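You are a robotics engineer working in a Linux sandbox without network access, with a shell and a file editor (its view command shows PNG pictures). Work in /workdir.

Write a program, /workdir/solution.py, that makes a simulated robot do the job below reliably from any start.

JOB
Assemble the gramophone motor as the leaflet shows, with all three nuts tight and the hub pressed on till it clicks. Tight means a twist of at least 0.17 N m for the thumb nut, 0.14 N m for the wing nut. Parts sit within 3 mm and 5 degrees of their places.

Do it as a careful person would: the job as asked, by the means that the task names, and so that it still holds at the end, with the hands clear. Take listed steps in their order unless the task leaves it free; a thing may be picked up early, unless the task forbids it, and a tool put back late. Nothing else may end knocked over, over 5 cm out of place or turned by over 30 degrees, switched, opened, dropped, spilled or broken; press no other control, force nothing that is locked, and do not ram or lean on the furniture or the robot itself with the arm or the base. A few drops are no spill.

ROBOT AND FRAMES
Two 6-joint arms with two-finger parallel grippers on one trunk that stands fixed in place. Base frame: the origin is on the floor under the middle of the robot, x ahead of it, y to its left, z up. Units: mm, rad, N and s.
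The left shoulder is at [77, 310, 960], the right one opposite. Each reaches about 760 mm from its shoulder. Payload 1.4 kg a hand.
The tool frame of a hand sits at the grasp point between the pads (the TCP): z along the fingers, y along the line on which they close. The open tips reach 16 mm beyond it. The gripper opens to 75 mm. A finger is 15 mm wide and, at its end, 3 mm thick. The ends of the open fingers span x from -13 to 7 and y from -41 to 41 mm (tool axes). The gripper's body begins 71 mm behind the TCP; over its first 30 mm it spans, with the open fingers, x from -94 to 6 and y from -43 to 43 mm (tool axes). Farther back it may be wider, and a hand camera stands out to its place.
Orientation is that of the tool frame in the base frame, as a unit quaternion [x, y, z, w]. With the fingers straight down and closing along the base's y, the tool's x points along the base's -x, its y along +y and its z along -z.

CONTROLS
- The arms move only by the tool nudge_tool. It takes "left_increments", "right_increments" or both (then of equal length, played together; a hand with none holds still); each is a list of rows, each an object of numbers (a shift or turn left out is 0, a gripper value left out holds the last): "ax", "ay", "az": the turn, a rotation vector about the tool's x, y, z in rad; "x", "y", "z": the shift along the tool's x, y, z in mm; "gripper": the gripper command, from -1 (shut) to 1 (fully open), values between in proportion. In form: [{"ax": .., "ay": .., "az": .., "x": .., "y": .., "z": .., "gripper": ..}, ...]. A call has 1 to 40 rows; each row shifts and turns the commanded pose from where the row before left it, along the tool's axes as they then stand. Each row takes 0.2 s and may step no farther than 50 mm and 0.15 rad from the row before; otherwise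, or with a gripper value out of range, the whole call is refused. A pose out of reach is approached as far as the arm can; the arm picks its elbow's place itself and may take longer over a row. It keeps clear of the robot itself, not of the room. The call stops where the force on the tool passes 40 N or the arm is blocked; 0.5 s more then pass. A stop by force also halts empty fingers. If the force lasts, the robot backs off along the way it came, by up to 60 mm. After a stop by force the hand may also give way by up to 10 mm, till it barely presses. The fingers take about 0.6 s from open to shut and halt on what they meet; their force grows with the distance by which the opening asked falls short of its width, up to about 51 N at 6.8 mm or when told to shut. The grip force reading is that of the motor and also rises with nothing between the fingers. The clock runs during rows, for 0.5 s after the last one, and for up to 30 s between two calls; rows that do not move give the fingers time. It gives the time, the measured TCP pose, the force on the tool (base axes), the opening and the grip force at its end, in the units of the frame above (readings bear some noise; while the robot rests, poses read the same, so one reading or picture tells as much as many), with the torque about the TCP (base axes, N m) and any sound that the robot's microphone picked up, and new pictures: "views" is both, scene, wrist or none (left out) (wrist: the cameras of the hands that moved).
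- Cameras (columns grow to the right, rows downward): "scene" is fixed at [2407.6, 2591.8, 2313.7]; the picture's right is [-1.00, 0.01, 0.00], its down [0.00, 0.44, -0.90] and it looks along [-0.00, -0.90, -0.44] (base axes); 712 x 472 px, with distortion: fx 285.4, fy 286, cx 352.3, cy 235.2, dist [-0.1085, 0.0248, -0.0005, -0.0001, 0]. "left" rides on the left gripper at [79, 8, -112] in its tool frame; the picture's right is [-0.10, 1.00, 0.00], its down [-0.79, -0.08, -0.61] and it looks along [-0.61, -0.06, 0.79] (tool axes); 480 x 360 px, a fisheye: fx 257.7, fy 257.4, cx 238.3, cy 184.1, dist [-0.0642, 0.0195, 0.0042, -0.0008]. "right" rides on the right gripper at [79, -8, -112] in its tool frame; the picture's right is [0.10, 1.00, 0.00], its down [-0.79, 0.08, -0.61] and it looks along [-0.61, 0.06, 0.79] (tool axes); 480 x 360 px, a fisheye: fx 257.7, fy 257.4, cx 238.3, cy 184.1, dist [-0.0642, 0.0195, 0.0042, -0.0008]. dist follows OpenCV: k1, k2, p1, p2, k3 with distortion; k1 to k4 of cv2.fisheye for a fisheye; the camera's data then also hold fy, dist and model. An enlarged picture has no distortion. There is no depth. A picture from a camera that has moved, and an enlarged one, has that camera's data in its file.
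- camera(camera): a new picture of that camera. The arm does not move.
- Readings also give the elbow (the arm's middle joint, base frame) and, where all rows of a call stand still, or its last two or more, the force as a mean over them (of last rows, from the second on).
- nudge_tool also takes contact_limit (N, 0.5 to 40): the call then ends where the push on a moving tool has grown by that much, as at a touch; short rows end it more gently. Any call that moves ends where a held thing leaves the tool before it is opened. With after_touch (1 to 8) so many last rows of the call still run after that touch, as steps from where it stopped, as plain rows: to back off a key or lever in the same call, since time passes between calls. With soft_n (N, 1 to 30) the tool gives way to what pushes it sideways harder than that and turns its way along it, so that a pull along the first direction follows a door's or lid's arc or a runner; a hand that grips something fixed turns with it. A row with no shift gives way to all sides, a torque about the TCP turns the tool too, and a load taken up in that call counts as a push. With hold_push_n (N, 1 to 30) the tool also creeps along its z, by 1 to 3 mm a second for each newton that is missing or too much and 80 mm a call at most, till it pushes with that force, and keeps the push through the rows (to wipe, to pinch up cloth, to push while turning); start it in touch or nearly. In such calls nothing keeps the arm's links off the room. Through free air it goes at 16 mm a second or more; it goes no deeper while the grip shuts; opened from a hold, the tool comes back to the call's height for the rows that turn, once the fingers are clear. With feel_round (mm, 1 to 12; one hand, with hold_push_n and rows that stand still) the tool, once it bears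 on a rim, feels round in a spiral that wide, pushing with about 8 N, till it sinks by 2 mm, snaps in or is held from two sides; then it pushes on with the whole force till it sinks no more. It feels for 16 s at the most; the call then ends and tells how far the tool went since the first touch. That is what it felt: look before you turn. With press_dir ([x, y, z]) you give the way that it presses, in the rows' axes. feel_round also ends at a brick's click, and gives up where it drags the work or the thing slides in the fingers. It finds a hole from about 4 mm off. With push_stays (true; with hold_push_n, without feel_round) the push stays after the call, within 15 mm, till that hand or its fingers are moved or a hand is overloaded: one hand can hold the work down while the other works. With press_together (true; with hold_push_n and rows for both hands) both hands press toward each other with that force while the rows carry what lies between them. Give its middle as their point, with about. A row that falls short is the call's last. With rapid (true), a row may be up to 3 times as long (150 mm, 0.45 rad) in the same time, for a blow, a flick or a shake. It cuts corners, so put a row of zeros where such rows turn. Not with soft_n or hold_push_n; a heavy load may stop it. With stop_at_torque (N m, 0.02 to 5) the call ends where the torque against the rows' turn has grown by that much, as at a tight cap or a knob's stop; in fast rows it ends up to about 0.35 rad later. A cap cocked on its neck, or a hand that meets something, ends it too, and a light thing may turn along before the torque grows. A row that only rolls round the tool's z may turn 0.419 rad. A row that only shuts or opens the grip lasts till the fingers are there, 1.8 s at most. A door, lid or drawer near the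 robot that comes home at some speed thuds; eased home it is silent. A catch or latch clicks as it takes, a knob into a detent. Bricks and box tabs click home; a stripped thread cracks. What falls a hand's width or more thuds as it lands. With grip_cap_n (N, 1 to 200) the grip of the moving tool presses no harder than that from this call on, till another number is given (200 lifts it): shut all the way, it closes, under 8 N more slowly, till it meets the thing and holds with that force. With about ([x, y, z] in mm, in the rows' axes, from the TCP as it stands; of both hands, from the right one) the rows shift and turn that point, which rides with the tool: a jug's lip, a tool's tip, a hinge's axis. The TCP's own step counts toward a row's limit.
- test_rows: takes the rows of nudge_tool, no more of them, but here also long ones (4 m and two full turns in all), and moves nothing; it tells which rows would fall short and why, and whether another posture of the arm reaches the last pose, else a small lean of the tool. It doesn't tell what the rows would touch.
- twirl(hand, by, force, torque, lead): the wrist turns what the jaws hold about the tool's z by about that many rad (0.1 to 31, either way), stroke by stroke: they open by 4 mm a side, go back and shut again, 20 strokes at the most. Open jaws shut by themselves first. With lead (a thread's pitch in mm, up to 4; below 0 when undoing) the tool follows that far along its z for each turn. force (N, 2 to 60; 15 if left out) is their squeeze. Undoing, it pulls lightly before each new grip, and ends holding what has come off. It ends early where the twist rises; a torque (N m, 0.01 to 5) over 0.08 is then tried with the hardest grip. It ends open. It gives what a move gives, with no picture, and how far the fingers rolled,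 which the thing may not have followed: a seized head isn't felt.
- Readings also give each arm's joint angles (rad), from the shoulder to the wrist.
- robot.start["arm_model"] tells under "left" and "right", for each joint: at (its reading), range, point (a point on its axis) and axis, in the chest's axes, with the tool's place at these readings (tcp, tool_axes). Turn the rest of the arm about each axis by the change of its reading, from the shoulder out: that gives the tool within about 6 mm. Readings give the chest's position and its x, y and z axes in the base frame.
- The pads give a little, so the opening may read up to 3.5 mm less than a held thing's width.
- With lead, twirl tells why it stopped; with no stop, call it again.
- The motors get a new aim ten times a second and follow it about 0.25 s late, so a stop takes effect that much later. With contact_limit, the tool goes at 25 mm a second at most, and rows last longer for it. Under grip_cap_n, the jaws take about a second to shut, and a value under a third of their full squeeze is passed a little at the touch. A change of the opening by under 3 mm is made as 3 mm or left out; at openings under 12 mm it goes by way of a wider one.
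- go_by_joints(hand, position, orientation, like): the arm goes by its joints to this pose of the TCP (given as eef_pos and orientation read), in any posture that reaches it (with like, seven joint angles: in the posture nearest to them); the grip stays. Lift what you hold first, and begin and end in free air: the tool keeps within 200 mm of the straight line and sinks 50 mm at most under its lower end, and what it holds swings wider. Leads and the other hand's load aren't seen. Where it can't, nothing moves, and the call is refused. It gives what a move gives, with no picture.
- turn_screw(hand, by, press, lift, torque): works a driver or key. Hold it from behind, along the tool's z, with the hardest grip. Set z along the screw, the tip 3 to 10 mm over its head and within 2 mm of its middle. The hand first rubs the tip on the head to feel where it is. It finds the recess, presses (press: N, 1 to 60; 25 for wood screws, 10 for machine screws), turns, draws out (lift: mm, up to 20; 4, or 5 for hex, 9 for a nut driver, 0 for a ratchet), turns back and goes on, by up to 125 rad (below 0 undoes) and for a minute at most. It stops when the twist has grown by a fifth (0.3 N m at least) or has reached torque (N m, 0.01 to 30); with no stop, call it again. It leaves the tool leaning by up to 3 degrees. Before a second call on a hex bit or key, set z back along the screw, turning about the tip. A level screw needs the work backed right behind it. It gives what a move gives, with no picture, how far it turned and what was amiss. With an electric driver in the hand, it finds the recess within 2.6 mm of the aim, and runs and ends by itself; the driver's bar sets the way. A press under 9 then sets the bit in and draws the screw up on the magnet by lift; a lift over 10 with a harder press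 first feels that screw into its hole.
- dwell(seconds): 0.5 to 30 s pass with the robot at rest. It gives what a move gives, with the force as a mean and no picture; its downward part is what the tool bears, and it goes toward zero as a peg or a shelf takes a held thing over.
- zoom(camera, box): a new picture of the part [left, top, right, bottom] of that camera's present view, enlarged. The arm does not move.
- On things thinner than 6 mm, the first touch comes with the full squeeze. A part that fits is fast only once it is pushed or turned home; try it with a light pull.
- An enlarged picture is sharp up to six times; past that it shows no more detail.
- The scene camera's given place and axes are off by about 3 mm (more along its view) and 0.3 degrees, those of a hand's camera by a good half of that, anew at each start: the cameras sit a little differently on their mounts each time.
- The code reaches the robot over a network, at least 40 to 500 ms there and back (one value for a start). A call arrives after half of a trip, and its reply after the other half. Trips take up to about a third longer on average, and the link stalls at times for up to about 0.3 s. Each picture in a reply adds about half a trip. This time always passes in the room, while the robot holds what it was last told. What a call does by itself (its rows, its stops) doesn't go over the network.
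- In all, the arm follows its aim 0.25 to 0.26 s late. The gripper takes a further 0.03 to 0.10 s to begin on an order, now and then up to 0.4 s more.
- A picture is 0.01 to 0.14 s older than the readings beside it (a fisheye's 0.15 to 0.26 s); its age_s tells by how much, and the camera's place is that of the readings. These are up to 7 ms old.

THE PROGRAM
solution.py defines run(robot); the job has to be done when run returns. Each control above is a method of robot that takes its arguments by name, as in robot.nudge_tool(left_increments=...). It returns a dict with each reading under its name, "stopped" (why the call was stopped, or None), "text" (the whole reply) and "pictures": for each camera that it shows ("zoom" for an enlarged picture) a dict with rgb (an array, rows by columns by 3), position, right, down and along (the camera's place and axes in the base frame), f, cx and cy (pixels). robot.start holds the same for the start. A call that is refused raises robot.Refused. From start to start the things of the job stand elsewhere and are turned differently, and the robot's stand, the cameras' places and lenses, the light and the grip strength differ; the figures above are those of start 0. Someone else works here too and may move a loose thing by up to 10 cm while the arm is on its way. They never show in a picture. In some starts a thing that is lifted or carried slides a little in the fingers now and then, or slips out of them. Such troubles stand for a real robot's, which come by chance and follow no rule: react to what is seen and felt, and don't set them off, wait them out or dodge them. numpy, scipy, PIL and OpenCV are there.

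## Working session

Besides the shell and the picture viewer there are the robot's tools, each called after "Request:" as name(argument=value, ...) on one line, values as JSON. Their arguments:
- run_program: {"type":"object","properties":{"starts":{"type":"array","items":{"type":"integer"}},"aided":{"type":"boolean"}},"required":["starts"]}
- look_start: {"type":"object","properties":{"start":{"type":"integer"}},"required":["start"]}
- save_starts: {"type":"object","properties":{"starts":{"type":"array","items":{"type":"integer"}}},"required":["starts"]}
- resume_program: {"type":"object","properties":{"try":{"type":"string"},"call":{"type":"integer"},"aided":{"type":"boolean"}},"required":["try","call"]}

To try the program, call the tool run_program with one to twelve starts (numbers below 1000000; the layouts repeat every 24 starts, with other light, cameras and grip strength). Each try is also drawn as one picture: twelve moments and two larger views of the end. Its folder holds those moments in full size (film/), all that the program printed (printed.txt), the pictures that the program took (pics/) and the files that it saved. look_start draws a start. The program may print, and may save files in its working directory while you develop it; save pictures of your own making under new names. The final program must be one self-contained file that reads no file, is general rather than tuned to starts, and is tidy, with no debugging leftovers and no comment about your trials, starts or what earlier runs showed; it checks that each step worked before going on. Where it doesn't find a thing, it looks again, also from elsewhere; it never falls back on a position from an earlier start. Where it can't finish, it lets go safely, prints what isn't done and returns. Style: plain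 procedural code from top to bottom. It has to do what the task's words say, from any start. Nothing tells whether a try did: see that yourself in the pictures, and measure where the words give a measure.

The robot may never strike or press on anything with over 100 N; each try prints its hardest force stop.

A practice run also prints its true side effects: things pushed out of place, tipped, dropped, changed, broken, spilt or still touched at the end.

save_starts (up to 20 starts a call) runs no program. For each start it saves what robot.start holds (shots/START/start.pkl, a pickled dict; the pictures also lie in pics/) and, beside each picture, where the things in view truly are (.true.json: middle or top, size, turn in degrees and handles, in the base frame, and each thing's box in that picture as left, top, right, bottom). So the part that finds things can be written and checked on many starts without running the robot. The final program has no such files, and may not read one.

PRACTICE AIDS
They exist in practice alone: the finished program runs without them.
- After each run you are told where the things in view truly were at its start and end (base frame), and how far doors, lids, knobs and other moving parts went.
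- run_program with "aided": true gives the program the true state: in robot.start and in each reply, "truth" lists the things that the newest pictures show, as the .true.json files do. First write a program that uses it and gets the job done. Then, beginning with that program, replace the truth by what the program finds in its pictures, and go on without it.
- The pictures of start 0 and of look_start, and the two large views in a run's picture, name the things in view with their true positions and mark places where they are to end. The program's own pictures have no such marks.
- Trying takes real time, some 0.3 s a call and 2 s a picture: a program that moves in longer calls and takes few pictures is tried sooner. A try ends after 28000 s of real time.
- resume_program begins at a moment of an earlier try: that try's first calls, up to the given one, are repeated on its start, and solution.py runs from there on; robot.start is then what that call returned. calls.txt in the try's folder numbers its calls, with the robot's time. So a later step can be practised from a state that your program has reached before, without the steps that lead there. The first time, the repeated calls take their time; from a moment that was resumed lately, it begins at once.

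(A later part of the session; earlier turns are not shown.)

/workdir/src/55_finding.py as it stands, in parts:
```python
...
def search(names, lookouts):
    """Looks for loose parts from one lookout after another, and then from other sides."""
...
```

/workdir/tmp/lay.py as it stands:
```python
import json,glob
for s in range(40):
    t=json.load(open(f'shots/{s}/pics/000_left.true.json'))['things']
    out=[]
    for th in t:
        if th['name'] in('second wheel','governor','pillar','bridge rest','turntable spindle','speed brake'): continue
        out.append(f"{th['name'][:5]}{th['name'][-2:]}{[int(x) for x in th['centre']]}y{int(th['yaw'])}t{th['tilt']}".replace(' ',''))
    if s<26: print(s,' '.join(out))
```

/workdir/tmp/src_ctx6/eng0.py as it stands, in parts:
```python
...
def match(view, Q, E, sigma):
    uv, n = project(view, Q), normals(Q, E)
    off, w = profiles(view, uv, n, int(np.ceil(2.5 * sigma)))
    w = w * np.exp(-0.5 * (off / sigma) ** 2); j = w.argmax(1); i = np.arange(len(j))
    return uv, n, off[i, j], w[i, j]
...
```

```bash
cd /workdir && ls runs | tail -20 && for d in runs/035*; do echo $d; ls $d | grep state_ | tr '\n' ' '; echo; tail -4 $d/printed.txt | cut -c1-250; done; python3 tmp/lay.py
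```

```text
028_start1
029_start1
030_start17
030_start22
031_start16
031_start4
032_start22
033_start22
034_start13
034_start2
034_start5
034_start8
035_start26
035_start28
035_start29
035_start32
035_start37
035_start41
035_start43
035_start47
runs/035_start26
state_0019_cal_left.pkl state_0042_cal_right.pkl state_0076_survey.pkl state_0100_barrel.pkl state_0124_spindle.pkl state_0194_second_wheel.pkl state_0216_governor.pkl state_0236_brake.pkl state_0257_left_pillar.pkl state_0279_right_pillar.pkl 
[309 t=675 r=1730/1180] AFTER SLIP bridge False
[309 t=675 r=1732/1180] PLAN bridge NONE [124.1 157.9  66.4] head -66 tilt 90 TRUE [ 63. 177.   7.] d [-61.  19. -59.] yaw -82.0 tilt 155
Stopped: the bridge lies where no grip reaches it
Not done: bridge, left thumb nut, right thumb nut, pawl, ratchet, wing nut, hub
runs/035_start28
state_0019_cal_left.pkl state_0042_cal_right.pkl state_0070_survey.pkl state_0109_barrel.pkl state_0130_spindle.pkl state_0152_second_wheel.pkl state_0174_governor.pkl state_0198_brake.pkl state_0219_left_pillar.pkl state_0240_right_pillar.pkl state_0272_bridge.pkl state_0325_left_thumb_nut.pkl state_0391_right_thumb_nut.pkl state_0427_pawl.pkl state_0452_ratchet.pkl 
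[452 t=817 r=2637/2216] checkpoint ratchet
[452 t=817 r=2641/2216] PLAN wing nut NONE [-77.9 294.6   8.4] head -103 tilt 90 TRUE [-75. 296.   8.] d [ 3.  1. -0.] yaw 77.0 tilt 90
Stopped: the wing nut lies where no grip reaches it
Not done: wing nut, hub
runs/035_start29
state_0019_cal_left.pkl state_0042_cal_right.pkl state_0076_survey.pkl state_0103_barrel.pkl state_0126_spindle.pkl state_0149_second_wheel.pkl state_0171_governor.pkl state_0192_brake.pkl state_0213_left_pillar.pkl state_0241_right_pillar.pkl state_0266_bridge.pkl state_0321_left_thumb_nut.pkl state_0386_right_thumb_nut.pkl state_0453_pawl.pkl state_0550_ratchet.pkl 
[553 t=1147 r=2999/2498]   took wing nut False gap 62.1 grip force 0.1
[553 t=1147 r=3002/2498] PLAN wing nut NONE [-110.7 -140.9    8.3] head -25 tilt 90 TRUE [-112. -141.    8.] d [-1. -0. -0.] yaw -26.0 tilt 90
Stopped: the wing nut lies where no grip reaches it
Not done: wing nut, hub
runs/035_start32
state_0019_cal_left.pkl state_0042_cal_right.pkl state_0070_survey.pkl state_0091_barrel.pkl state_0117_spindle.pkl state_0138_second_wheel.pkl state_0181_governor.pkl 
[493 t=1039 r=2506/1614]   ov294 identify right [-98. -56.   0.] -> brake (brake merit 0.33 score 0.40 [-77.  -59.8  16.8] head -87 tilt 91 TRUE [-73. -58.  19.] d [4. 2. 2.] yaw -92.0 tilt 112)
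[493 t=1039 r=2506/1614]   took brake False gap 74.5 grip force 0.1
Stopped: the brake could not be brought to its place
Not done: brake, left pillar, right pillar, bridge, left thumb nut, right thumb nut, pawl, ratchet, wing nut, hub
runs/035_start37
state_0019_cal_left.pkl state_0044_cal_right.pkl state_0073_survey.pkl state_0096_barrel.pkl state_0119_spindle.pkl state_0189_second_wheel.pkl state_0213_governor.pkl state_0272_brake.pkl state_0292_left_pillar.pkl state_0330_right_pillar.pkl state_0353_bridge.pkl state_0406_left_thumb_nut.pkl state_0459_right_thumb_nut.pkl state_0495_pawl.pkl state_0519_ratchet.pkl 
[521 t=880 r=2760/2298]   took wing nut False gap 62.0 grip force 0.0
[521 t=880 r=2763/2298] PLAN wing nut NONE [-112.7  216.7    8.5] head 146 tilt 90 TRUE [-110.  216.    8.] d [ 3. -1. -1.] yaw 145.0 tilt 90
Stopped: the wing nut lies where no grip reaches it
Not done: wing nut, hub
runs/035_start41
state_0019_cal_left.pkl state_0042_cal_right.pkl state_0068_survey.pkl state_0092_barrel.pkl state_0116_spindle.pkl state_0139_second_wheel.pkl 
[153 t=299 r=783/443] AFTER SLIP governor False
[153 t=299 r=784/443] PLAN governor NONE [  88.  -106.3   29.3] head -80 tilt 180 TRUE [  89. -105.   29.] d [ 1.  1. -0.] yaw 52.0 tilt 180
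Stopped: the governor lies where no grip reaches it
Not done: governor, brake, left pillar, right pillar, bridge, left thumb nut, right thumb nut, pawl, ratchet, wing nut, hub
runs/035_start43
state_0019_cal_left.pkl state_0044_cal_right.pkl state_0072_survey.pkl state_0096_barrel.pkl state_0120_spindle.pkl state_0144_second_wheel.pkl state_0176_governor.pkl state_0216_brake.pkl state_0240_left_pillar.pkl state_0267_right_pillar.pkl state_0302_bridge.pkl state_0355_left_thumb_nut.pkl state_0411_right_thumb_nut.pkl 
[411 t=856 r=2687/2229] checkpoint right thumb nut
[411 t=856 r=2689/2229] PLAN pawl NONE [137.2 404.2   0.5] head 150 tilt 111 TRUE [-52. 172.   5.] d [-189. -232.    4.] yaw -8.0 tilt 0
Stopped: the pawl lies where no grip reaches it
Not done: pawl, ratchet, wing nut, hub
runs/035_start47
state_0019_cal_left.pkl state_0044_cal_right.pkl state_0075_survey.pkl state_0098_barrel.pkl state_0121_spindle.pkl state_0142_second_wheel.pkl state_0166_governor.pkl state_0213_brake.pkl state_0234_left_pillar.pkl state_0269_right_pillar.pkl state_0292_bridge.pkl state_0345_left_thumb_nut.pkl state_0412_right_thumb_nut.pkl state_0434_pawl.pkl state_0457_ratchet.pkl 
[460 t=806 r=2447/2012]   took wing nut False gap 62.4 grip force 0.1
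[460 t=806 r=2451/2012] PLAN wing nut NONE [-121.1 -138.     8.5] head 173 tilt 89 TRUE [-119. -136.    8.] d [ 2.  2. -1.] yaw 175.0 tilt 90
Stopped: the wing nut lies where no grip reaches it
Not done: wing nut, hub
0 sprinel[570,165,768]y-90t0 motorge[475,233,771]y-90t0 pawlwl[348,209,757]y122t0 ratchel[692,223,744]y-110t0 thumbut[395,201,759]y89t0 thumbut[331,-186,759]y10t0 wingut[340,34,760]y-109t90 turntub[622,67,768]y104t0 pegbrd[530,-295,767]y-90t0
1 sprinel[664,239,756]y113t0 motorge[475,233,771]y-90t0 pawlwl[361,141,757]y121t0 ratchel[558,176,756]y27t0 thumbut[344,-198,759]y-60t0 thumbut[367,208,759]y-106t0 wingut[314,-77,750]y-179t90 turntub[615,6,768]y-164t0 pegbrd[530,-295,767]y-90t0
2 sprinel[623,223,768]y45t0 motorge[475,183,771]y-90t0 pawlwl[341,-14,757]y74t0 ratchel[593,44,756]y-95t0 thumbut[411,-416,759]y-180t0 thumbut[411,-297,759]y-51t0 wingut[391,87,760]y-32t90 turntub[594,-62,768]y-126t0 motored[465,-85,804]y-90t0 repaird[475,-85,746]y-90t0
3 sprinel[570,165,768]y-90t0 motorge[475,233,771]y-90t0 pawlwl[438,-280,757]y161t0 ratchel[700,216,744]y127t0 thumbut[413,145,759]y-148t0 thumbut[337,160,759]y165t0 wingut[396,262,760]y-128t90 turntub[555,301,768]y-33t0 pegbrd[530,-295,767]y-90t0
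4 sprinel[651,140,763]y-109t12 motorge[475,133,771]y-90t0 pawlwl[341,-98,757]y-80t0 ratchel[542,34,756]y171t0 thumbut[422,-470,759]y100t0 thumbut[398,-413,759]y-27t0 wingut[390,159,760]y77t90 turntub[587,-78,768]y28t0 motored[465,-135,804]y-90t0
5 sprinel[570,115,768]y-90t0 motorge[475,183,771]y-90t0 pawlwl[311,-9,745]y88t0 ratchel[537,218,756]y5t0 thumbut[372,134,759]y75t0 thumbut[328,-47,759]y124t0 wingut[352,-225,760]y-26t90 turntub[594,-11,768]y95t0 pegbrd[530,-345,767]y-90t0
6 sprinel[574,250,768]y-11t0 motorge[475,283,771]y-90t0 pawlwl[311,13,743]y-77t90 ratchel[689,275,744]y91t0 thumbut[367,-255,759]y0t0 thumbut[313,177,750]y157t33 wingut[371,99,760]y-80t90 turntub[581,164,768]y-78t0 motored[465,15,804]y-90t0 repaird[475,15,746]y-90t0
7 sprinel[599,173,768]y8t0 motorge[475,233,771]y-90t0 pawlwl[316,19,745]y81t90 ratchel[699,238,744]y111t0 thumbut[364,135,759]y-159t0 thumbut[409,-283,759]y-120t0 wingut[406,175,760]y-2t90 turntub[590,2,768]y57t0 motored[465,-35,804]y-90t0
8 sprinel[570,165,768]y-90t0 motorge[475,233,771]y-90t0 pawlwl[404,189,757]y-29t0 ratchel[555,300,756]y-121t0 thumbut[430,-353,759]y-115t0 thumbut[296,-253,747]y25t180 wingut[339,1,760]y-144t90 turntub[620,66,768]y-178t0 motored[465,-35,804]y-90t0
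9 sprinel[570,165,768]y-90t0 motorge[475,233,771]y-90t0 pawlwl[370,135,757]y3t0 ratchel[745,270,744]y108t0 thumbut[395,-352,759]y158t0 thumbut[314,136,750]y12t32 wingut[354,-177,760]y-125t90 turntub[613,49,768]y-24t0 motored[465,-35,804]y-90t0
10 sprinel[601,170,768]y150t0 motorge[475,233,771]y-90t0 pawlwl[311,-188,745]y-146t0 ratchel[583,294,756]y17t0 thumbut[355,-186,759]y-142t0 thumbut[412,-356,759]y-109t0 wingut[309,-39,749]y-161t90 turntub[604,36,768]y-109t0 motored[465,-35,804]y-90t0
11 sprinel[668,274,756]y92t0 motorge[475,283,771]y-90t0 pawlwl[368,199,757]y100t0 ratchel[549,207,756]y25t0 thumbut[375,57,759]y-71t0 thumbut[326,10,759]y-167t0 wingut[361,279,760]y102t90 turntub[640,350,756]y-4t0 motored[465,15,804]y-90t0
12 sprinel[651,207,763]y138t12 motorge[475,183,771]y-90t0 pawlwl[333,-203,757]y134t0 ratchel[548,140,756]y-134t0 thumbut[399,-323,759]y-12t0 thumbut[388,-277,759]y-153t0 wingut[315,105,750]y3t89 turntub[621,5,768]y-75t0 pegbrd[530,-345,767]y-90t0
13 sprinel[572,185,768]y44t0 motorge[475,233,771]y-90t0 pawlwl[378,-245,757]y-55t0 ratchel[601,26,756]y115t0 thumbut[412,253,759]y-28t0 thumbut[431,-284,759]y-73t0 wingut[353,182,760]y145t90 turntub[645,306,756]y-58t0 pegbrd[530,-295,767]y-90t0
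14 sprinel[570,215,768]y-90t0 motorge[475,283,771]y-90t0 pawlwl[407,170,757]y56t0 ratchel[682,262,744]y86t0 thumbut[350,-122,759]y-19t0 thumbut[414,220,759]y35t0 wingut[345,18,760]y-109t90 turntub[588,30,768]y-84t0 pegbrd[530,-245,767]y-90t0
15 sprinel[668,251,756]y-97t0 motorge[475,233,771]y-90t0 pawlwl[375,-289,757]y180t0 ratchel[552,182,756]y90t0 thumbut[336,-157,759]y122t0 thumbut[427,-237,759]y9t0 wingut[331,-85,760]y65t90 turntub[604,-1,768]y-159t0 motored[465,-35,804]y-90t0
16 sprinel[596,240,768]y-122t0 motorge[475,333,771]y-90t0 pawlwl[397,393,757]y65t0 ratchel[619,396,756]y178t0 thumbut[334,-94,759]y97t0 thumbut[339,-198,759]y9t0 wingut[532,445,760]y-100t90 turntub[589,134,768]y-173t0 motored[465,65,804]y-90t0
17 sprinel[585,179,768]y77t0 motorge[475,233,771]y-90t0 pawlwl[311,-191,745]y150t0 ratchel[638,296,751]y2t23 thumbut[313,-70,749]y165t28 thumbut[315,-113,751]y21t51 wingut[332,-27,760]y-164t90 turntub[575,65,768]y-90t0 motored[465,-35,804]y-90t0
18 sprinel[570,251,768]y135t0 motorge[475,333,771]y-90t0 pawlwl[341,-26,757]y169t0 ratchel[623,359,756]y-59t0 thumbut[384,243,759]y156t0 thumbut[364,-216,759]y149t0 wingut[352,143,760]y-11t90 turntub[616,149,768]y69t0 motored[465,65,804]y-90t0 repaird[475,65,746]y-90t0
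19 sprinel[586,156,768]y-80t0 motorge[475,233,771]y-90t0 pawlwl[413,137,757]y-8t0 ratchel[598,298,756]y-13t0 thumbut[314,-82,750]y16t30 thumbut[334,-274,759]y6t0 wingut[403,188,760]y157t90 turntub[583,7,768]y178t0 motored[465,-35,804]y-90t0
20 sprinel[570,115,768]y-90t0 motorge[475,183,771]y-90t0 pawlwl[416,-367,757]y-180t0 ratchel[717,190,744]y-26t0 thumbut[326,-57,759]y-62t0 thumbut[390,87,759]y-85t0 wingut[318,-295,750]y136t74 turntub[572,-25,768]y-169t0 pegbrd[530,-345,767]y-90t0
21 sprinel[577,148,768]y17t0 motorge[475,233,771]y-90t0 pawlwl[310,-72,745]y-99t0 ratchel[576,282,756]y28t0 thumbut[412,-250,759]y44t0 thumbut[358,-280,759]y156t0 wingut[291,-177,747]y82t122 turntub[620,32,768]y-77t0 motored[465,-35,804]y-90t0
22 sprinel[582,112,768]y129t0 motorge[475,233,771]y-90t0 pawlwl[314,-244,743]y-71t90 ratchel[637,235,751]y-139t24 thumbut[312,-23,747]y-179t0 thumbut[410,-259,759]y-45t0 wingut[314,87,750]y-151t99 turntub[609,-11,768]y138t0 motored[465,-35,804]y-90t0
23 sprinel[582,178,768]y2t0 motorge[475,233,771]y-90t0 pawlwl[311,0,745]y76t0 ratchel[565,255,756]y-90t0 thumbut[381,-217,759]y80t0 thumbut[376,128,759]y-50t0 wingut[344,-171,760]y175t90 turntub[580,34,768]y-15t0 motored[465,-35,804]y-90t0 repaird[475,-35,746]y-90t0
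24 sprinel[570,165,768]y-90t0 motorge[475,233,771]y-90t0 pawlwl[348,209,757]y122t0 ratchel[692,223,744]y-110t0 thumbut[395,201,759]y89t0 thumbut[331,-186,759]y10t0 wingut[340,34,760]y-109t90 turntub[622,67,768]y104t0 pegbrd[530,-295,767]y-90t0
25 sprinel[664,239,756]y113t0 motorge[475,233,771]y-90t0 pawlwl[361,141,757]y121t0 ratchel[558,176,756]y27t0 thumbut[344,-198,759]y-60t0 thumbut[367,208,759]y-106t0 wingut[314,-77,750]y-179t90 turntub[615,6,768]y-164t0 pegbrd[530,-295,767]y-90t0
```

```bash
cd /workdir && cat tmp/dev.py tmp/mont.py; cat tmp/sv.py | head -60; cat tmp/s15.py | head -60; du -sh runs; df -h . | tail -1
```

```text
import sys,pickle,time,json,glob
for _f in sorted(glob.glob('/workdir/src/[1-8][0-9]_*.py')): exec(compile(open(_f).read(),_f,'exec'))
np.set_printoptions(precision=2,suppress=True,linewidth=200)
def cam_pose(p):
    u,_,vt=np.linalg.svd(np.array([p['right'],p['down'],p['along']],float).T); return pose(u@vt,p['position'])
def rpose(r,h): return pose(Rotation.from_quat(r[h+'_orientation']).as_matrix(),r[h+'_eef_pos'])
def pview(p,cam=None): return make_view(p['rgb'],p['f'],(p['cx'],p['cy']),cam_pose(p) if cam is None else cam)
def sheet(ims,cols,out,w=None):
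    w=w or ims[0].shape[1]
    ims=[cv2.resize(np.ascontiguousarray(i),(w,w*i.shape[0]//i.shape[1]),interpolation=cv2.INTER_AREA) for i in ims]
    H=max(i.shape[0] for i in ims); ims=[np.vstack([i,np.zeros((H-i.shape[0],w,3),np.uint8)]) for i in ims]
    while len(ims)%cols: ims.append(np.zeros_like(ims[0]))
    cv2.imwrite(out,np.vstack([np.hstack(ims[i:i+cols]) for i in range(0,len(ims),cols)]))
def draw(view,items,k=2,text='',gamma=0.75,blockers=()):
    im=cv2.resize((255*(view.rgb[:,:,::-1]/255.)**gamma).astype(np.uint8),None,fx=k,fy=k,interpolation=cv2.INTER_CUBIC)
    for i,(m,T) in enumerate(items):
        e=outline(view,m,T,[o for j,o in enumerate(items) if j!=i]+list(blockers),spacing=4)
        if not len(e): continue
        uv=in_picture(view,e,T)[0]; w=matches(view,e,T,1.3)[2]
        for p,ww in zip(uv,w): cv2.circle(im,tuple(np.round(((p+0.5)*k-0.5)*8).astype(int)),8,(0,255,0) if ww>0.3 else (255,0,255),-1,cv2.LINE_AA,3)
    im=np.ascontiguousarray(im[::-1,::-1]); cv2.putText(im,text,(5,30),0,1,(0,0,255),2); return im
def bundle(build,g,free,views,Ts,widths=(5,4,3,2,1.5,1.3,1.3),gs=1.0,spread=(3,3,3,.03,.03,.03),group=None,blockers=None,pivots=None):
    """geometry fit; Ts are poses per group"""
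    global steps_along
    g=dict(g); g0=dict(g); group=group or list(range(len(views))); T0=list(Ts); Ts=list(Ts); nf=len(free); orig=steps_along
    for width in widths:
        rec=[]
        def record(L): rec.append(orig(L)); return rec[-1]
        steps_along=record; m=build(g); ms=[]
        for k in free:
            it=iter(rec); steps_along=lambda L: next(it); ms.append(build({**g,k:g[k]+0.01}))
        steps_along=orig
        m.edges[:,TOOTH]=np.arange(len(m.edges))
        H=np.zeros((nf+6*len(Ts),)*2); b=np.zeros(len(H)); sc=[]
        for i,v in enumerate(views):
            T=Ts[group[i]]; e=outline(v,m,T,blockers[i] if blockers else ())
            if len(e)<5: continue
            idx=e[:,TOOTH].astype(int); slope,r,w=matches(v,e,T,width); sc.append(w.mean()); w=w*e[:,CREASE]/(width+.5)**2
            J=np.zeros((len(e),len(H))); radial=unit(e[:,POINT]-m.edges[idx,POINT])
            for j,mm in enumerate(ms):
                d=mm.edges[idx,POINT]-m.edges[idx,POINT]+radial*(abs(mm.edges[idx,LIMB])-abs(m.edges[idx,LIMB]))[:,None]
                J[:,j]=((d@T[:3,:3].T)*slope).sum(1)/0.01
            piv=T0[group[i]][:3,3] if pivots is None else pivots[group[i]]
            J[:,nf+6*group[i]:nf+6*group[i]+6]=np.c_[slope,np.cross(apply(T,e[:,POINT])-piv,slope)]
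            H+=J.T@(J*w[:,None]); b+=J.T@(w*r)
        W=np.r_[np.full(nf,1/gs**2),np.tile(1/np.square(spread),len(Ts))]
        P=[T0[i][:3,3] if pivots is None else pivots[i] for i in range(len(Ts))]
        b-=W*np.concatenate([[g[k]-g0[k] for k in free]]+[untwist(T@inv(t0),p) for T,t0,p in zip(Ts,T0,P)])
        H+=np.diag(W); x=np.linalg.solve(H,b)
        for j,k in enumerate(free): g[k]+=x[j]
        Ts=[twist(x[nf+6*i:nf+6*i+6],P[i])@T for i,T in enumerate(Ts)]
    sd=np.sqrt(np.diag(np.linalg.inv(H)))
    print(' '.join(f'{k}={g[k]:.2f}({sd[j]:.2f})' for j,k in enumerate(free)),'score',np.round(np.mean(sc),2))
    return g,Ts
def undist(p,f=600,c=(240,240),n=480):
    u,v=np.meshgrid(np.arange(n),np.arange(n)); P=np.stack([(u-c[0])/f,(v-c[1])/f,np.ones_like(u)],-1).reshape(1,-1,3)
    K=np.array([[p['f'],0,p['cx']],[0,p['fy'],p['cy']],[0,0,1]])
    uv=cv2.fisheye.projectPoints(P,np.zeros(3),np.zeros(3),K,np.array(p['dist'][:4],float))[0].reshape(n,n,2).astype(np.float32)
    return dict(p,rgb=cv2.remap(p['rgb'],uv,None,cv2.INTER_CUBIC),f=f,cx=c[0],cy=c[1])
import sys,cv2,numpy as np
# mont.py run cols n1 n2 ...   (overlay numbers)  -> tmp/m.jpg
run,cols=sys.argv[1],int(sys.argv[2]); w=1600//cols; ims=[]
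for a in sys.argv[3:]:
    r=run
    if ':' in a: r,a=a.split(':')
    ns=range(int(a.split('-')[0]),int(a.split('-')[1])+1) if '-' in a and a[0].isdigit() and '.' not in a else [a]
    for n in ns:
        im=cv2.imread(f'/workdir/runs/{r}/ov_{int(n):03d}.jpg' if str(n).isdigit() else f'/workdir/runs/{r}/{n}')
        ims.append(cv2.resize(im,(w,w*im.shape[0]//im.shape[1]),interpolation=cv2.INTER_AREA))
while len(ims)%cols: ims.append(np.zeros_like(ims[0]))
rows=[]
for i in range(0,len(ims),cols):
    H=max(x.shape[0] for x in ims[i:i+cols]); rows.append(np.hstack([np.vstack([x,np.zeros((H-x.shape[0],w,3),np.uint8)]) for x in ims[i:i+cols]]))
cv2.imwrite('/workdir/tmp/m.jpg',np.vstack(rows),[cv2.IMWRITE_JPEG_QUALITY,88])
exec(open('/workdir/tmp/dev.py').read())
RUNS=('030_start17','030_start22','031_start4','031_start16')
def load(r):
    vars(job).update(pickle.load(open(glob.glob(f'/workdir/runs/{r}/state_*cal.pkl')[0],'rb')))
    job.things={'bed':SimpleNamespace(solid=make_bed(),pose=np.eye(4),fixed=True),'board':SimpleNamespace(solid=make_board(),pose=np.eye(4),fixed=False)}
    job.things.update(make_parts()); job.things.update(make_stands())
    L=pickle.load(open(f'/workdir/runs/{r}/log.pkl','rb'))['pics']
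    job.Y0=next(a['centre'][1] for a in job.truth if a['name']=='motor bed')
    return L
def view_of(p):
    rgb=p['rgb']; keep=1
    if rgb is None:
        f,centre=p['f'],p['centre']; u,v=np.meshgrid(np.arange(1120.0),np.arange(520.0))
        source=fisheye_pixels(p['hand'],np.dstack([u-centre[0],v-centre[1],np.full(u.shape,f)]))
        rgb=cv2.remap(p['raw'],source.astype(np.float32),None,cv2.INTER_CUBIC,borderMode=cv2.BORDER_REPLICATE)
        fm=source-(239.5,179.5); keep=(abs(fm)<(238,178)).all(2)&(np.linalg.norm(fm,axis=2)<262)
    v=make_view(rgb,p['f'],p['centre'],p['camera']); v.hand,v.tool=p['hand'],p['tool']; v.blockers=[(make_hand(p['gap']),v.tool)]; v.keep*=keep
    return v
LEAF={'030_start17':(205,-11,2.2),'030_start22':(205,-39,0),'031_start4':(208,-29,-2.6),'031_start16':(208,-1,0)}
def known(r):
    job.things['leaflet'].pose=shift(*LEAF[r][:2],-12)@spin(LEAF[r][2]*DEG)
    for n,T in (('peg board',shift(65,-260,0)),('bridge rest',shift(10,268,0))):
        job.things[n].pose=T
        for k,U in job.things[n].load.items(): job.things[k].pose=T@U
exec(open('/workdir/tmp/sv.py').read())
KINDS=['barrel','hub','ratchet','left thumb nut','wing nut','pawl']
ims=[]; rng=np.random.default_rng(0)
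for r in RUNS[int(sys.argv[1])::2]:
    L=load(r); known(r)
    for i,p in enumerate(L):
        if p['tag']!='part': continue
        v=view_of(p); spot=p['p']+np.r_[rng.uniform(-7,7,2),0]; spot=on_level(v,project(v,spot),0); t=time.time()
        R={n:recognise(v,[n],spot) for n in KINDS}; R={n:x for n,x in R.items() if x}
        if not R: print(r[9:],i,p['truth']['name'],'NONE'); continue
        n=max(R,key=lambda n:R[n].merit); f=R[n]; m=job.things[n].solid
        print(r[9:],i,p['truth']['name'][:7],'t',p['truth']['tilt'],'->',n[:7],'err',(middle_of(m,f.pose)-p['p']).round(0),'tilt',round(angle_between(f.pose[:3,2],UP)/DEG),f's{f.score:.2f} m{f.merit:.2f} |',' '.join(f"{k[-5:]}:{x.merit:.2f}" for k,x in R.items() if k!=n and x.merit>0.1),f'{time.time()-t:.1f}s',flush=True)
        ims.append(draw(v,[(m,f.pose)],1,f'{r[9:]}:{i} {n}'))
sheet(ims,6,f'tmp/id{sys.argv[1]}.png',266)
2.3G	runs
/dev/vda        252G  4.2G   77G   6% /
```

```bash
cd /workdir && grep -n "spots\|stand" runs/035_start43/printed.txt | head -20 | cut -c1-200; grep -n "identify" runs/035_start43/printed.txt | cut -c1-220 | head -40; grep -n "STOPPED\|HEARD\|SLIP" runs/035_*/printed.txt | grep -v "twist\|torque" | cut -c1-200
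```

```text
19:[21 t=33 r=44/33] ov10 stand bridge rest score 0.69 [  7.75 271.     0.  ] [  7.8 271.    5. ] head 0 tilt 0 TRUE [ 10. 268.   5.] d [ 2. -3.  0.] yaw -90.0 tilt 0
22:[25 t=39 r=52/39] ov11 stand leaflet score 0.88 [206.57 -49.26 -12.  ] [302.7 -40.9 120.5] head 5 tilt 0 TRUE unseen
41:[46 t=78 r=107/80] ov21 stand peg board score 0.68 [  64.08 -261.53    0.  ] [  64.1 -261.5   12.2] head -0 tilt 0 TRUE [  65. -260.   15.] d [1. 2. 3.] yaw -90.0 tilt 0
43:[48 t=81 r=111/82] ov22 spots []
45:[50 t=84 r=116/86] ov23 spots [(-134, -238), (-150, -34), (-160, -54), (0, -150)]
50:[55 t=130 r=295/126] ov27 spots [(0, -158), (94, -166), (132, -160)]
55:[61 t=173 r=444/169] ov31 spots [(140, 340), (146, 194), (138, 20), (178, 160), (134, 162), (96, 206), (136, 58), (104, 46)]
60:[66 t=208 r=553/202] ov35 spots [(140, 334), (116, 66), (158, 394)]
65:[71 t=241 r=638/237] ov39 spots [(-62, 222), (-54, 180), (-152, -18)]
46:[51 t=84 r=175/87]   ov24 identify right [-134. -238.    0.] -> left thumb nut (left thumb nut merit 0.40 score 0.54 [-134.1 -238.5    7. ] head 7 tilt 0 TRUE [-131. -239.    7.] d [ 3. -1.  0.] yaw 6.0 tilt 0)
47:[52 t=84 r=233/101]   ov25 identify right [-150.  -34.    0.] -> right thumb nut (right thumb nut merit 0.29 score 0.36 [-154.4  -45.2   -2.2] head 4 tilt 28 TRUE [-151.  -47.   -2.] d [ 3. -2.  0.] yaw 16.0 tilt 30)
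48:[53 t=84 r=282/114]   ov26 identify right [   0. -150.    0.] -> None (hub merit 0.13 score 0.24 [  33.  -190.9   24.4] head -175 tilt 90 TRUE [118.  42.  16.] d [ 85. 233.  -8.] yaw 178.0 tilt 0)
51:[56 t=130 r=334/127]   ov28 identify right [   0. -158.    0.] -> None (hub merit 0.18 score 0.38 [   6.5 -146.9   24.4] head 164 tilt 78 TRUE [118.  42.  16.] d [111. 189.  -8.] yaw 178.0 tilt 0)
52:[57 t=130 r=381/139]   ov29 identify right [  94. -166.    0.] -> None (wing nut merit 0.03 score 0.24 [  86.1 -181.    15.5] head 84 tilt 43 TRUE [-62. 223.   8.] d [-148.  404.   -8.] yaw 157.0 tilt 90)
53:[58 t=130 r=425/152]   ov30 identify right [ 132. -160.    0.] -> None (hub merit -0.00 score 0.28 [ 110.3 -191.1   20.4] head -79 tilt 136 TRUE [118.  42.  16.] d [  8. 233.  -4.] yaw 178.0 tilt 0)
56:[62 t=173 r=469/170]   ov32 identify left [140. 340.   0.] -> None (wing nut merit -0.18 score 0.14 [119.6 313.7  16.4] head 99 tilt 90 TRUE [-62. 223.   8.] d [-182.  -91.   -8.] yaw 157.0 tilt 90)
57:[63 t=173 r=506/178]   ov33 identify left [146. 194.   0.] -> barrel (barrel merit 0.35 score 0.39 [122.6 191.3  16.7] head 174 tilt 1 TRUE [121. 191.  16.] d [-2. -0. -1.] yaw -80.0 tilt 0)
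58:[64 t=173 r=537/189]   ov34 identify left [138.  20.   0.] -> hub (hub merit 0.59 score 0.63 [119.1  40.6  16.3] head 168 tilt 1 TRUE [118.  42.  16.] d [-1.  1. -0.] yaw 178.0 tilt 0)
61:[67 t=208 r=586/204]   ov36 identify left [140. 334.   0.] -> ratchet (ratchet merit 0.45 score 0.51 [134.4 333.9   4.4] head 1 tilt 0 TRUE [133. 333.   4.] d [-1. -1. -0.] yaw -13.0 tilt 0)
62:[68 t=208 r=611/218]   ov37 identify left [116.  66.   0.] -> None (wing nut merit 0.12 score 0.32 [107.5  70.   13.3] head 114 tilt 41 TRUE [-62. 223.   8.] d [-169.  153.   -5.] yaw 157.0 tilt 90)
63:[69 t=208 r=629/228]   ov38 identify left [158. 394.   0.] -> pawl (pawl merit 0.33 score 0.45 [137.2 404.2   0.5] head 150 tilt 111 TRUE [-52. 172.   5.] d [-189. -232.    4.] yaw -8.0 tilt 0)
66:[72 t=241 r=644/238]   ov40 identify left [-62. 222.   0.] -> wing nut (wing nut merit 0.55 score 0.66 [-65.1 223.8   8.4] head 136 tilt 89 TRUE [-62. 223.   8.] d [ 3. -1. -0.] yaw 157.0 tilt 90)
70:[74 t=250 r=657/247]   ov41 identify left [122.57 191.28  16.65] -> barrel (barrel merit 0.42 score 0.44 [121.6 189.7  16.5] head 148 tilt 1 TRUE [121. 191.  16.] d [-1.  1. -0.] yaw -80.0 tilt 0)
277:[304 t=595 r=1670/1225]   ov105 identify left [-154.42  -45.18   -2.23] -> left thumb nut (left thumb nut merit 0.34 score 0.43 [-151.2  -45.9    1.3] head 6 tilt 33 TRUE [-151.  -47.   -2.] d [ 0. -1. -3.] yaw 16.0 
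328:[358 t=728 r=2151/1697]   ov115 identify right [-134.05 -238.45    6.98] -> right thumb nut (right thumb nut merit 0.58 score 0.63 [-132.9 -238.6    7.1] head -137 tilt 0 TRUE [-131. -239.    7.] d [ 2. -0. -0.] yaw 
runs/035_start26/printed.txt:122:[133 t=372 r=992/544] STOPPED stopped in row 8 (right hand): the held thing left the tool; the commanded pose is now the measured one
runs/035_start26/printed.txt:135:[148 t=394 r=1027/570] AFTER SLIP second wheel False
runs/035_start26/printed.txt:258:[288 t=619 r=1584/1098] STOPPED stopped in row 8 (left hand): the held thing left the tool; the commanded pose is now the measured one
runs/035_start26/printed.txt:277:[309 t=675 r=1730/1180] AFTER SLIP bridge False
runs/035_start37/printed.txt:116:[127 t=276 r=760/389] STOPPED stopped in row 7 (right hand): the held thing left the tool; the commanded pose is now the measured one
runs/035_start37/printed.txt:124:[137 t=283 r=794/412] AFTER SLIP second wheel False
runs/035_start41/printed.txt:135:[147 t=290 r=771/433] STOPPED stopped in row 6 (right hand): the held thing left the tool; the commanded pose is now the measured one
runs/035_start41/printed.txt:139:[153 t=299 r=783/443] AFTER SLIP governor False
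runs/035_start47/printed.txt:323:[353 t=611 r=1854/1444] STOPPED stopped in row 7 (right hand): the held thing left the tool; the commanded pose is now the measured one
runs/035_start47/printed.txt:327:[359 t=618 r=1862/1450] AFTER SLIP right thumb nut False
```

```bash
cd /workdir && python3 tmp/mont.py 035_start43 2 22 23 27 31 35 39
```

```text
(no output)
```

View /workdir/tmp/m.jpg

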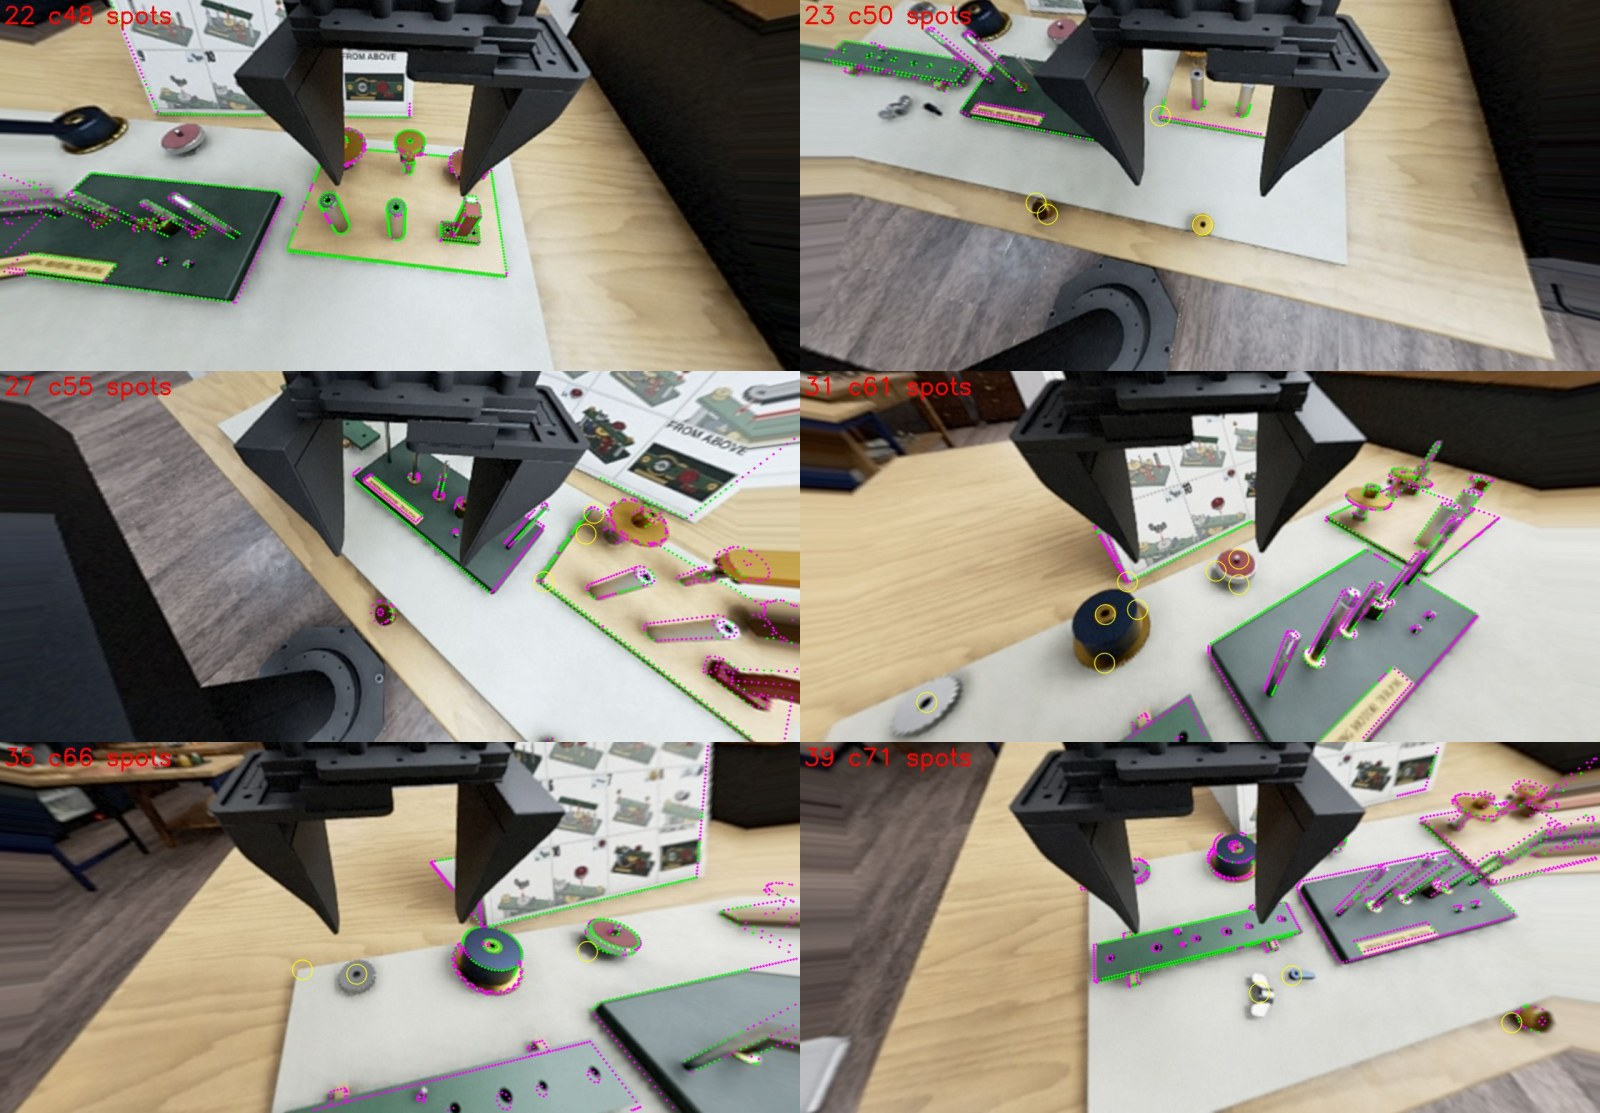

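```bash
cd /workdir && cat > tmp/sum.py <<'E'
import sys,re,glob
for d in sorted(sum([glob.glob(f'/workdir/runs/{a}*') for a in sys.argv[1:]],[])):
    out=[]; cur=''; last=''
    for l in open(d+'/printed.txt'):
        m=re.match(r'\[(\d+) t=(\d+) r=(\d+)/\d+\]\s*(.*)',l)
        if not m:
            out.append(cur+' !! '+l.strip()[:110]); cur=''; continue
        c,t,r,x=m.groups(); last=f'c{c} t{t} r{r}'
        if x.startswith('PLAN'):
            g=re.search(r'(left|right) cost (\S+) leans (\S+) (\S+)',x)
            cur+=(f' {g[1][0]}({g[3]},{g[4]}){"" if "SEAT" in x else "S"}' if g else ' NONE')
        elif x.startswith('touch_down'): cur+='+' if 'True' in x else '-'
        elif x.startswith('took') and 'False' in x: cur+='x'
        elif 'left the tool' in x: cur+=' SLIP'
        elif x.startswith('DROP'): cur+=' DROP'
        elif x.startswith('RAKE'): cur+=' RAKE'
        elif x.startswith('FIND'): cur+=' FIND'
        elif x.startswith('wiggled'): cur+='w'
        elif 'HEIGHT' in x: cur+=' h'+re.search(r'HEIGHT [a-z ]+? (-?[\d.]+|None)',x)[1]
        elif x.startswith('checkpoint'):
            n=x.split(' ',1)[1]
            if not n.startswith('cal'): out.append(f'{n.replace("left ","L").replace("right ","R")[:6]}@{c}{cur}')
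            cur=''
    print(d.split('/')[-1],last,'\n  ',' | '.join(out),cur)
E
python3 tmp/sum.py 035
```

```text
035_start26 c309 t675 r1732 
   survey@76 | barrel@100 l(25,25)+w h0.6 | spindl@124 r(25,25)+ h0.3 | second@194 r(20,20) SLIP r(8,8)Sx r(0,0)S r(-40,50)x r(-14,50)+ h-0.3 | govern@216 r(20,20)+ h0.1 | brake@236 r(30,30)+ h0.5 | Lpilla@257 r(25,25)+ h0.9 | Rpilla@279 r(5,5)+w h-0.8 |  l(35,35) SLIP NONE !! Stopped: the bridge lies where no grip reaches it |  !! Not done: bridge, left thumb nut, right thumb nut, pawl, ratchet, wing nut, hub 
035_start28 c452 t817 r2641 
   survey@70 | barrel@109 l(34,45)S r(10,10)+ h1.1 | spindl@130 r(25,25)+ h0.4 | second@152 r(20,20)+ h0.7 | govern@174 r(20,20)+ h-0.9 | brake@198 r(30,30)+ h0.3 | Lpilla@219 r(15,15)+ h-0.3 | Rpilla@240 r(0,0)+ h-0.5 | bridge@272 l(40,40)-+ h0.2 | Lthumb@325 r(15,15)+ h6.8 h0.4 | Rthumb@391 r(5,5)--+ h6.2 h0.0 | pawl@427 r(5,5)--+ h-1.4 | ratche@452 l(30,30)+w h-0.6 |  NONE !! Stopped: the wing nut lies where no grip reaches it |  !! Not done: wing nut, hub 
035_start29 c553 t1147 r3002 
   survey@76 | barrel@103 l(20,20)+ h0.6 | spindl@126 r(20,20)+ h0.6 | second@149 r(20,20)+ h1.0 | govern@171 r(20,20)+ h0.3 | brake@192 r(30,30)+ h0.3 | Lpilla@213 r(25,25)+ h1.0 | Rpilla@241 r(0,0)-+ h-0.2 | bridge@266 l(30,30)+ h0.7 | Lthumb@321 l(14,15)+ h6.8 h-0.2 | Rthumb@386 r(5,5)-+ h5.5 h0.2 | pawl@453 r(10,10)x r(5,5)x r(5,5)x l(5,5)S r(10,10)+ h-1.0 | ratche@550 r(-45,45)x l(20,20)+ h0.1 |  r(-35,55)x NONE !! Stopped: the wing nut lies where no grip reaches it |  !! Not done: wing nut, hub 
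035_start32 c493 t1039 r2506 
   survey@70 | barrel@91 l(20,20)+ h0.4 | spindl@117 r(20,20)+ h0.1 | second@138 r(20,20)+ h0.6 | govern@181 r(20,20)---+ h-0.3 |  r(30,30)-+www hNone r(56,-45)Sx r(57,-35)Sx r(54,-55)Sx r(57,-45)Sx r(56,-45)Sx r(54,-55)Sx r(56,-45)Sx r(57,-45)Sx r(56,-45)Sx r(53,-55)Sx r(53,-55)Sx r(57,-45)Sx r(56,-45)Sx !! Stopped: the brake could not be brought to its place |  !! Not done: brake, left pillar, right pillar, bridge, left thumb nut, right thumb nut, pawl, ratchet, wing nut,  
035_start37 c521 t880 r2763 
   survey@73 | barrel@96 l(20,20)+ h0.1 | spindl@119 r(20,20)+ h0.6 | second@189 r(20,20) SLIP r(20,20)x r(20,20)x r(20,20)x r(20,20)x r(20,20)+ h0.9 | govern@213 r(20,20)+ h-0.8 | brake@272 r(30,30)----+ h0.1 | Lpilla@292 r(30,30)+ h0.5 | Rpilla@330 r(0,0)--+ h-0.5 | bridge@353 l(25,25)+ h0.9 | Lthumb@406 l(15,15)+ h5.4 h-0.7 | Rthumb@459 r(10,10)+ h6.1 h0.0 | pawl@495 r(15,15)--+ h-0.6 | ratche@519 l(35,35)+ h0.1 |  l(-30,60)x NONE !! Stopped: the wing nut lies where no grip reaches it |  !! Not done: wing nut, hub 
035_start41 c153 t299 r784 
   survey@68 | barrel@92 l(20,20)+ h0.1 | spindl@116 r(20,20)+ h0.7 | second@139 r(20,20)+ h1.0 |  r(20,20) SLIP NONE !! Stopped: the governor lies where no grip reaches it |  !! Not done: governor, brake, left pillar, right pillar, bridge, left thumb nut, right thumb nut, pawl, ratchet,  
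035_start43 c411 t856 r2689 
   survey@72 | barrel@96 l(21,20)+ h0.5 | spindl@120 r(20,20)+ h0.3 | second@144 r(20,20)+ h0.7 | govern@176 r(15,15)-+ h0.1 | brake@216 r(30,30)--+ h-0.4 | Lpilla@240 r(30,30)+ h0.2 | Rpilla@267 r(0,0)+www h-0.7 | bridge@302 l(25,25)-+ h1.1 | Lthumb@355 l(-2,20)+ h6.6 h0.0 | Rthumb@411 r(5,5)+ h5.5 h0.6 |  NONE !! Stopped: the pawl lies where no grip reaches it |  !! Not done: pawl, ratchet, wing nut, hub 
035_start47 c460 t806 r2451 
   survey@75 | barrel@98 l(20,20)+ h0.1 | spindl@121 r(20,20)+ h0.5 | second@142 r(20,20)+ h0.7 | govern@166 r(15,15)+ h-0.0 | brake@213 r(30,30)---+ h0.1 | Lpilla@234 r(30,30)+ h0.3 | Rpilla@269 r(0,0)-+w h-0.1 | bridge@292 l(25,25)+ h0.5 | Lthumb@345 l(14,15)+ h5.9 h0.7 | Rthumb@412 r(5,5) SLIP r(10,10)+ h3.2 h-0.2 | pawl@434 r(15,15)+ h-0.8 | ratche@457 l(15,15)+ h0.5 |  r(-30,60)x NONE !! Stopped: the wing nut lies where no grip reaches it |  !! Not done: wing nut, hub 
```

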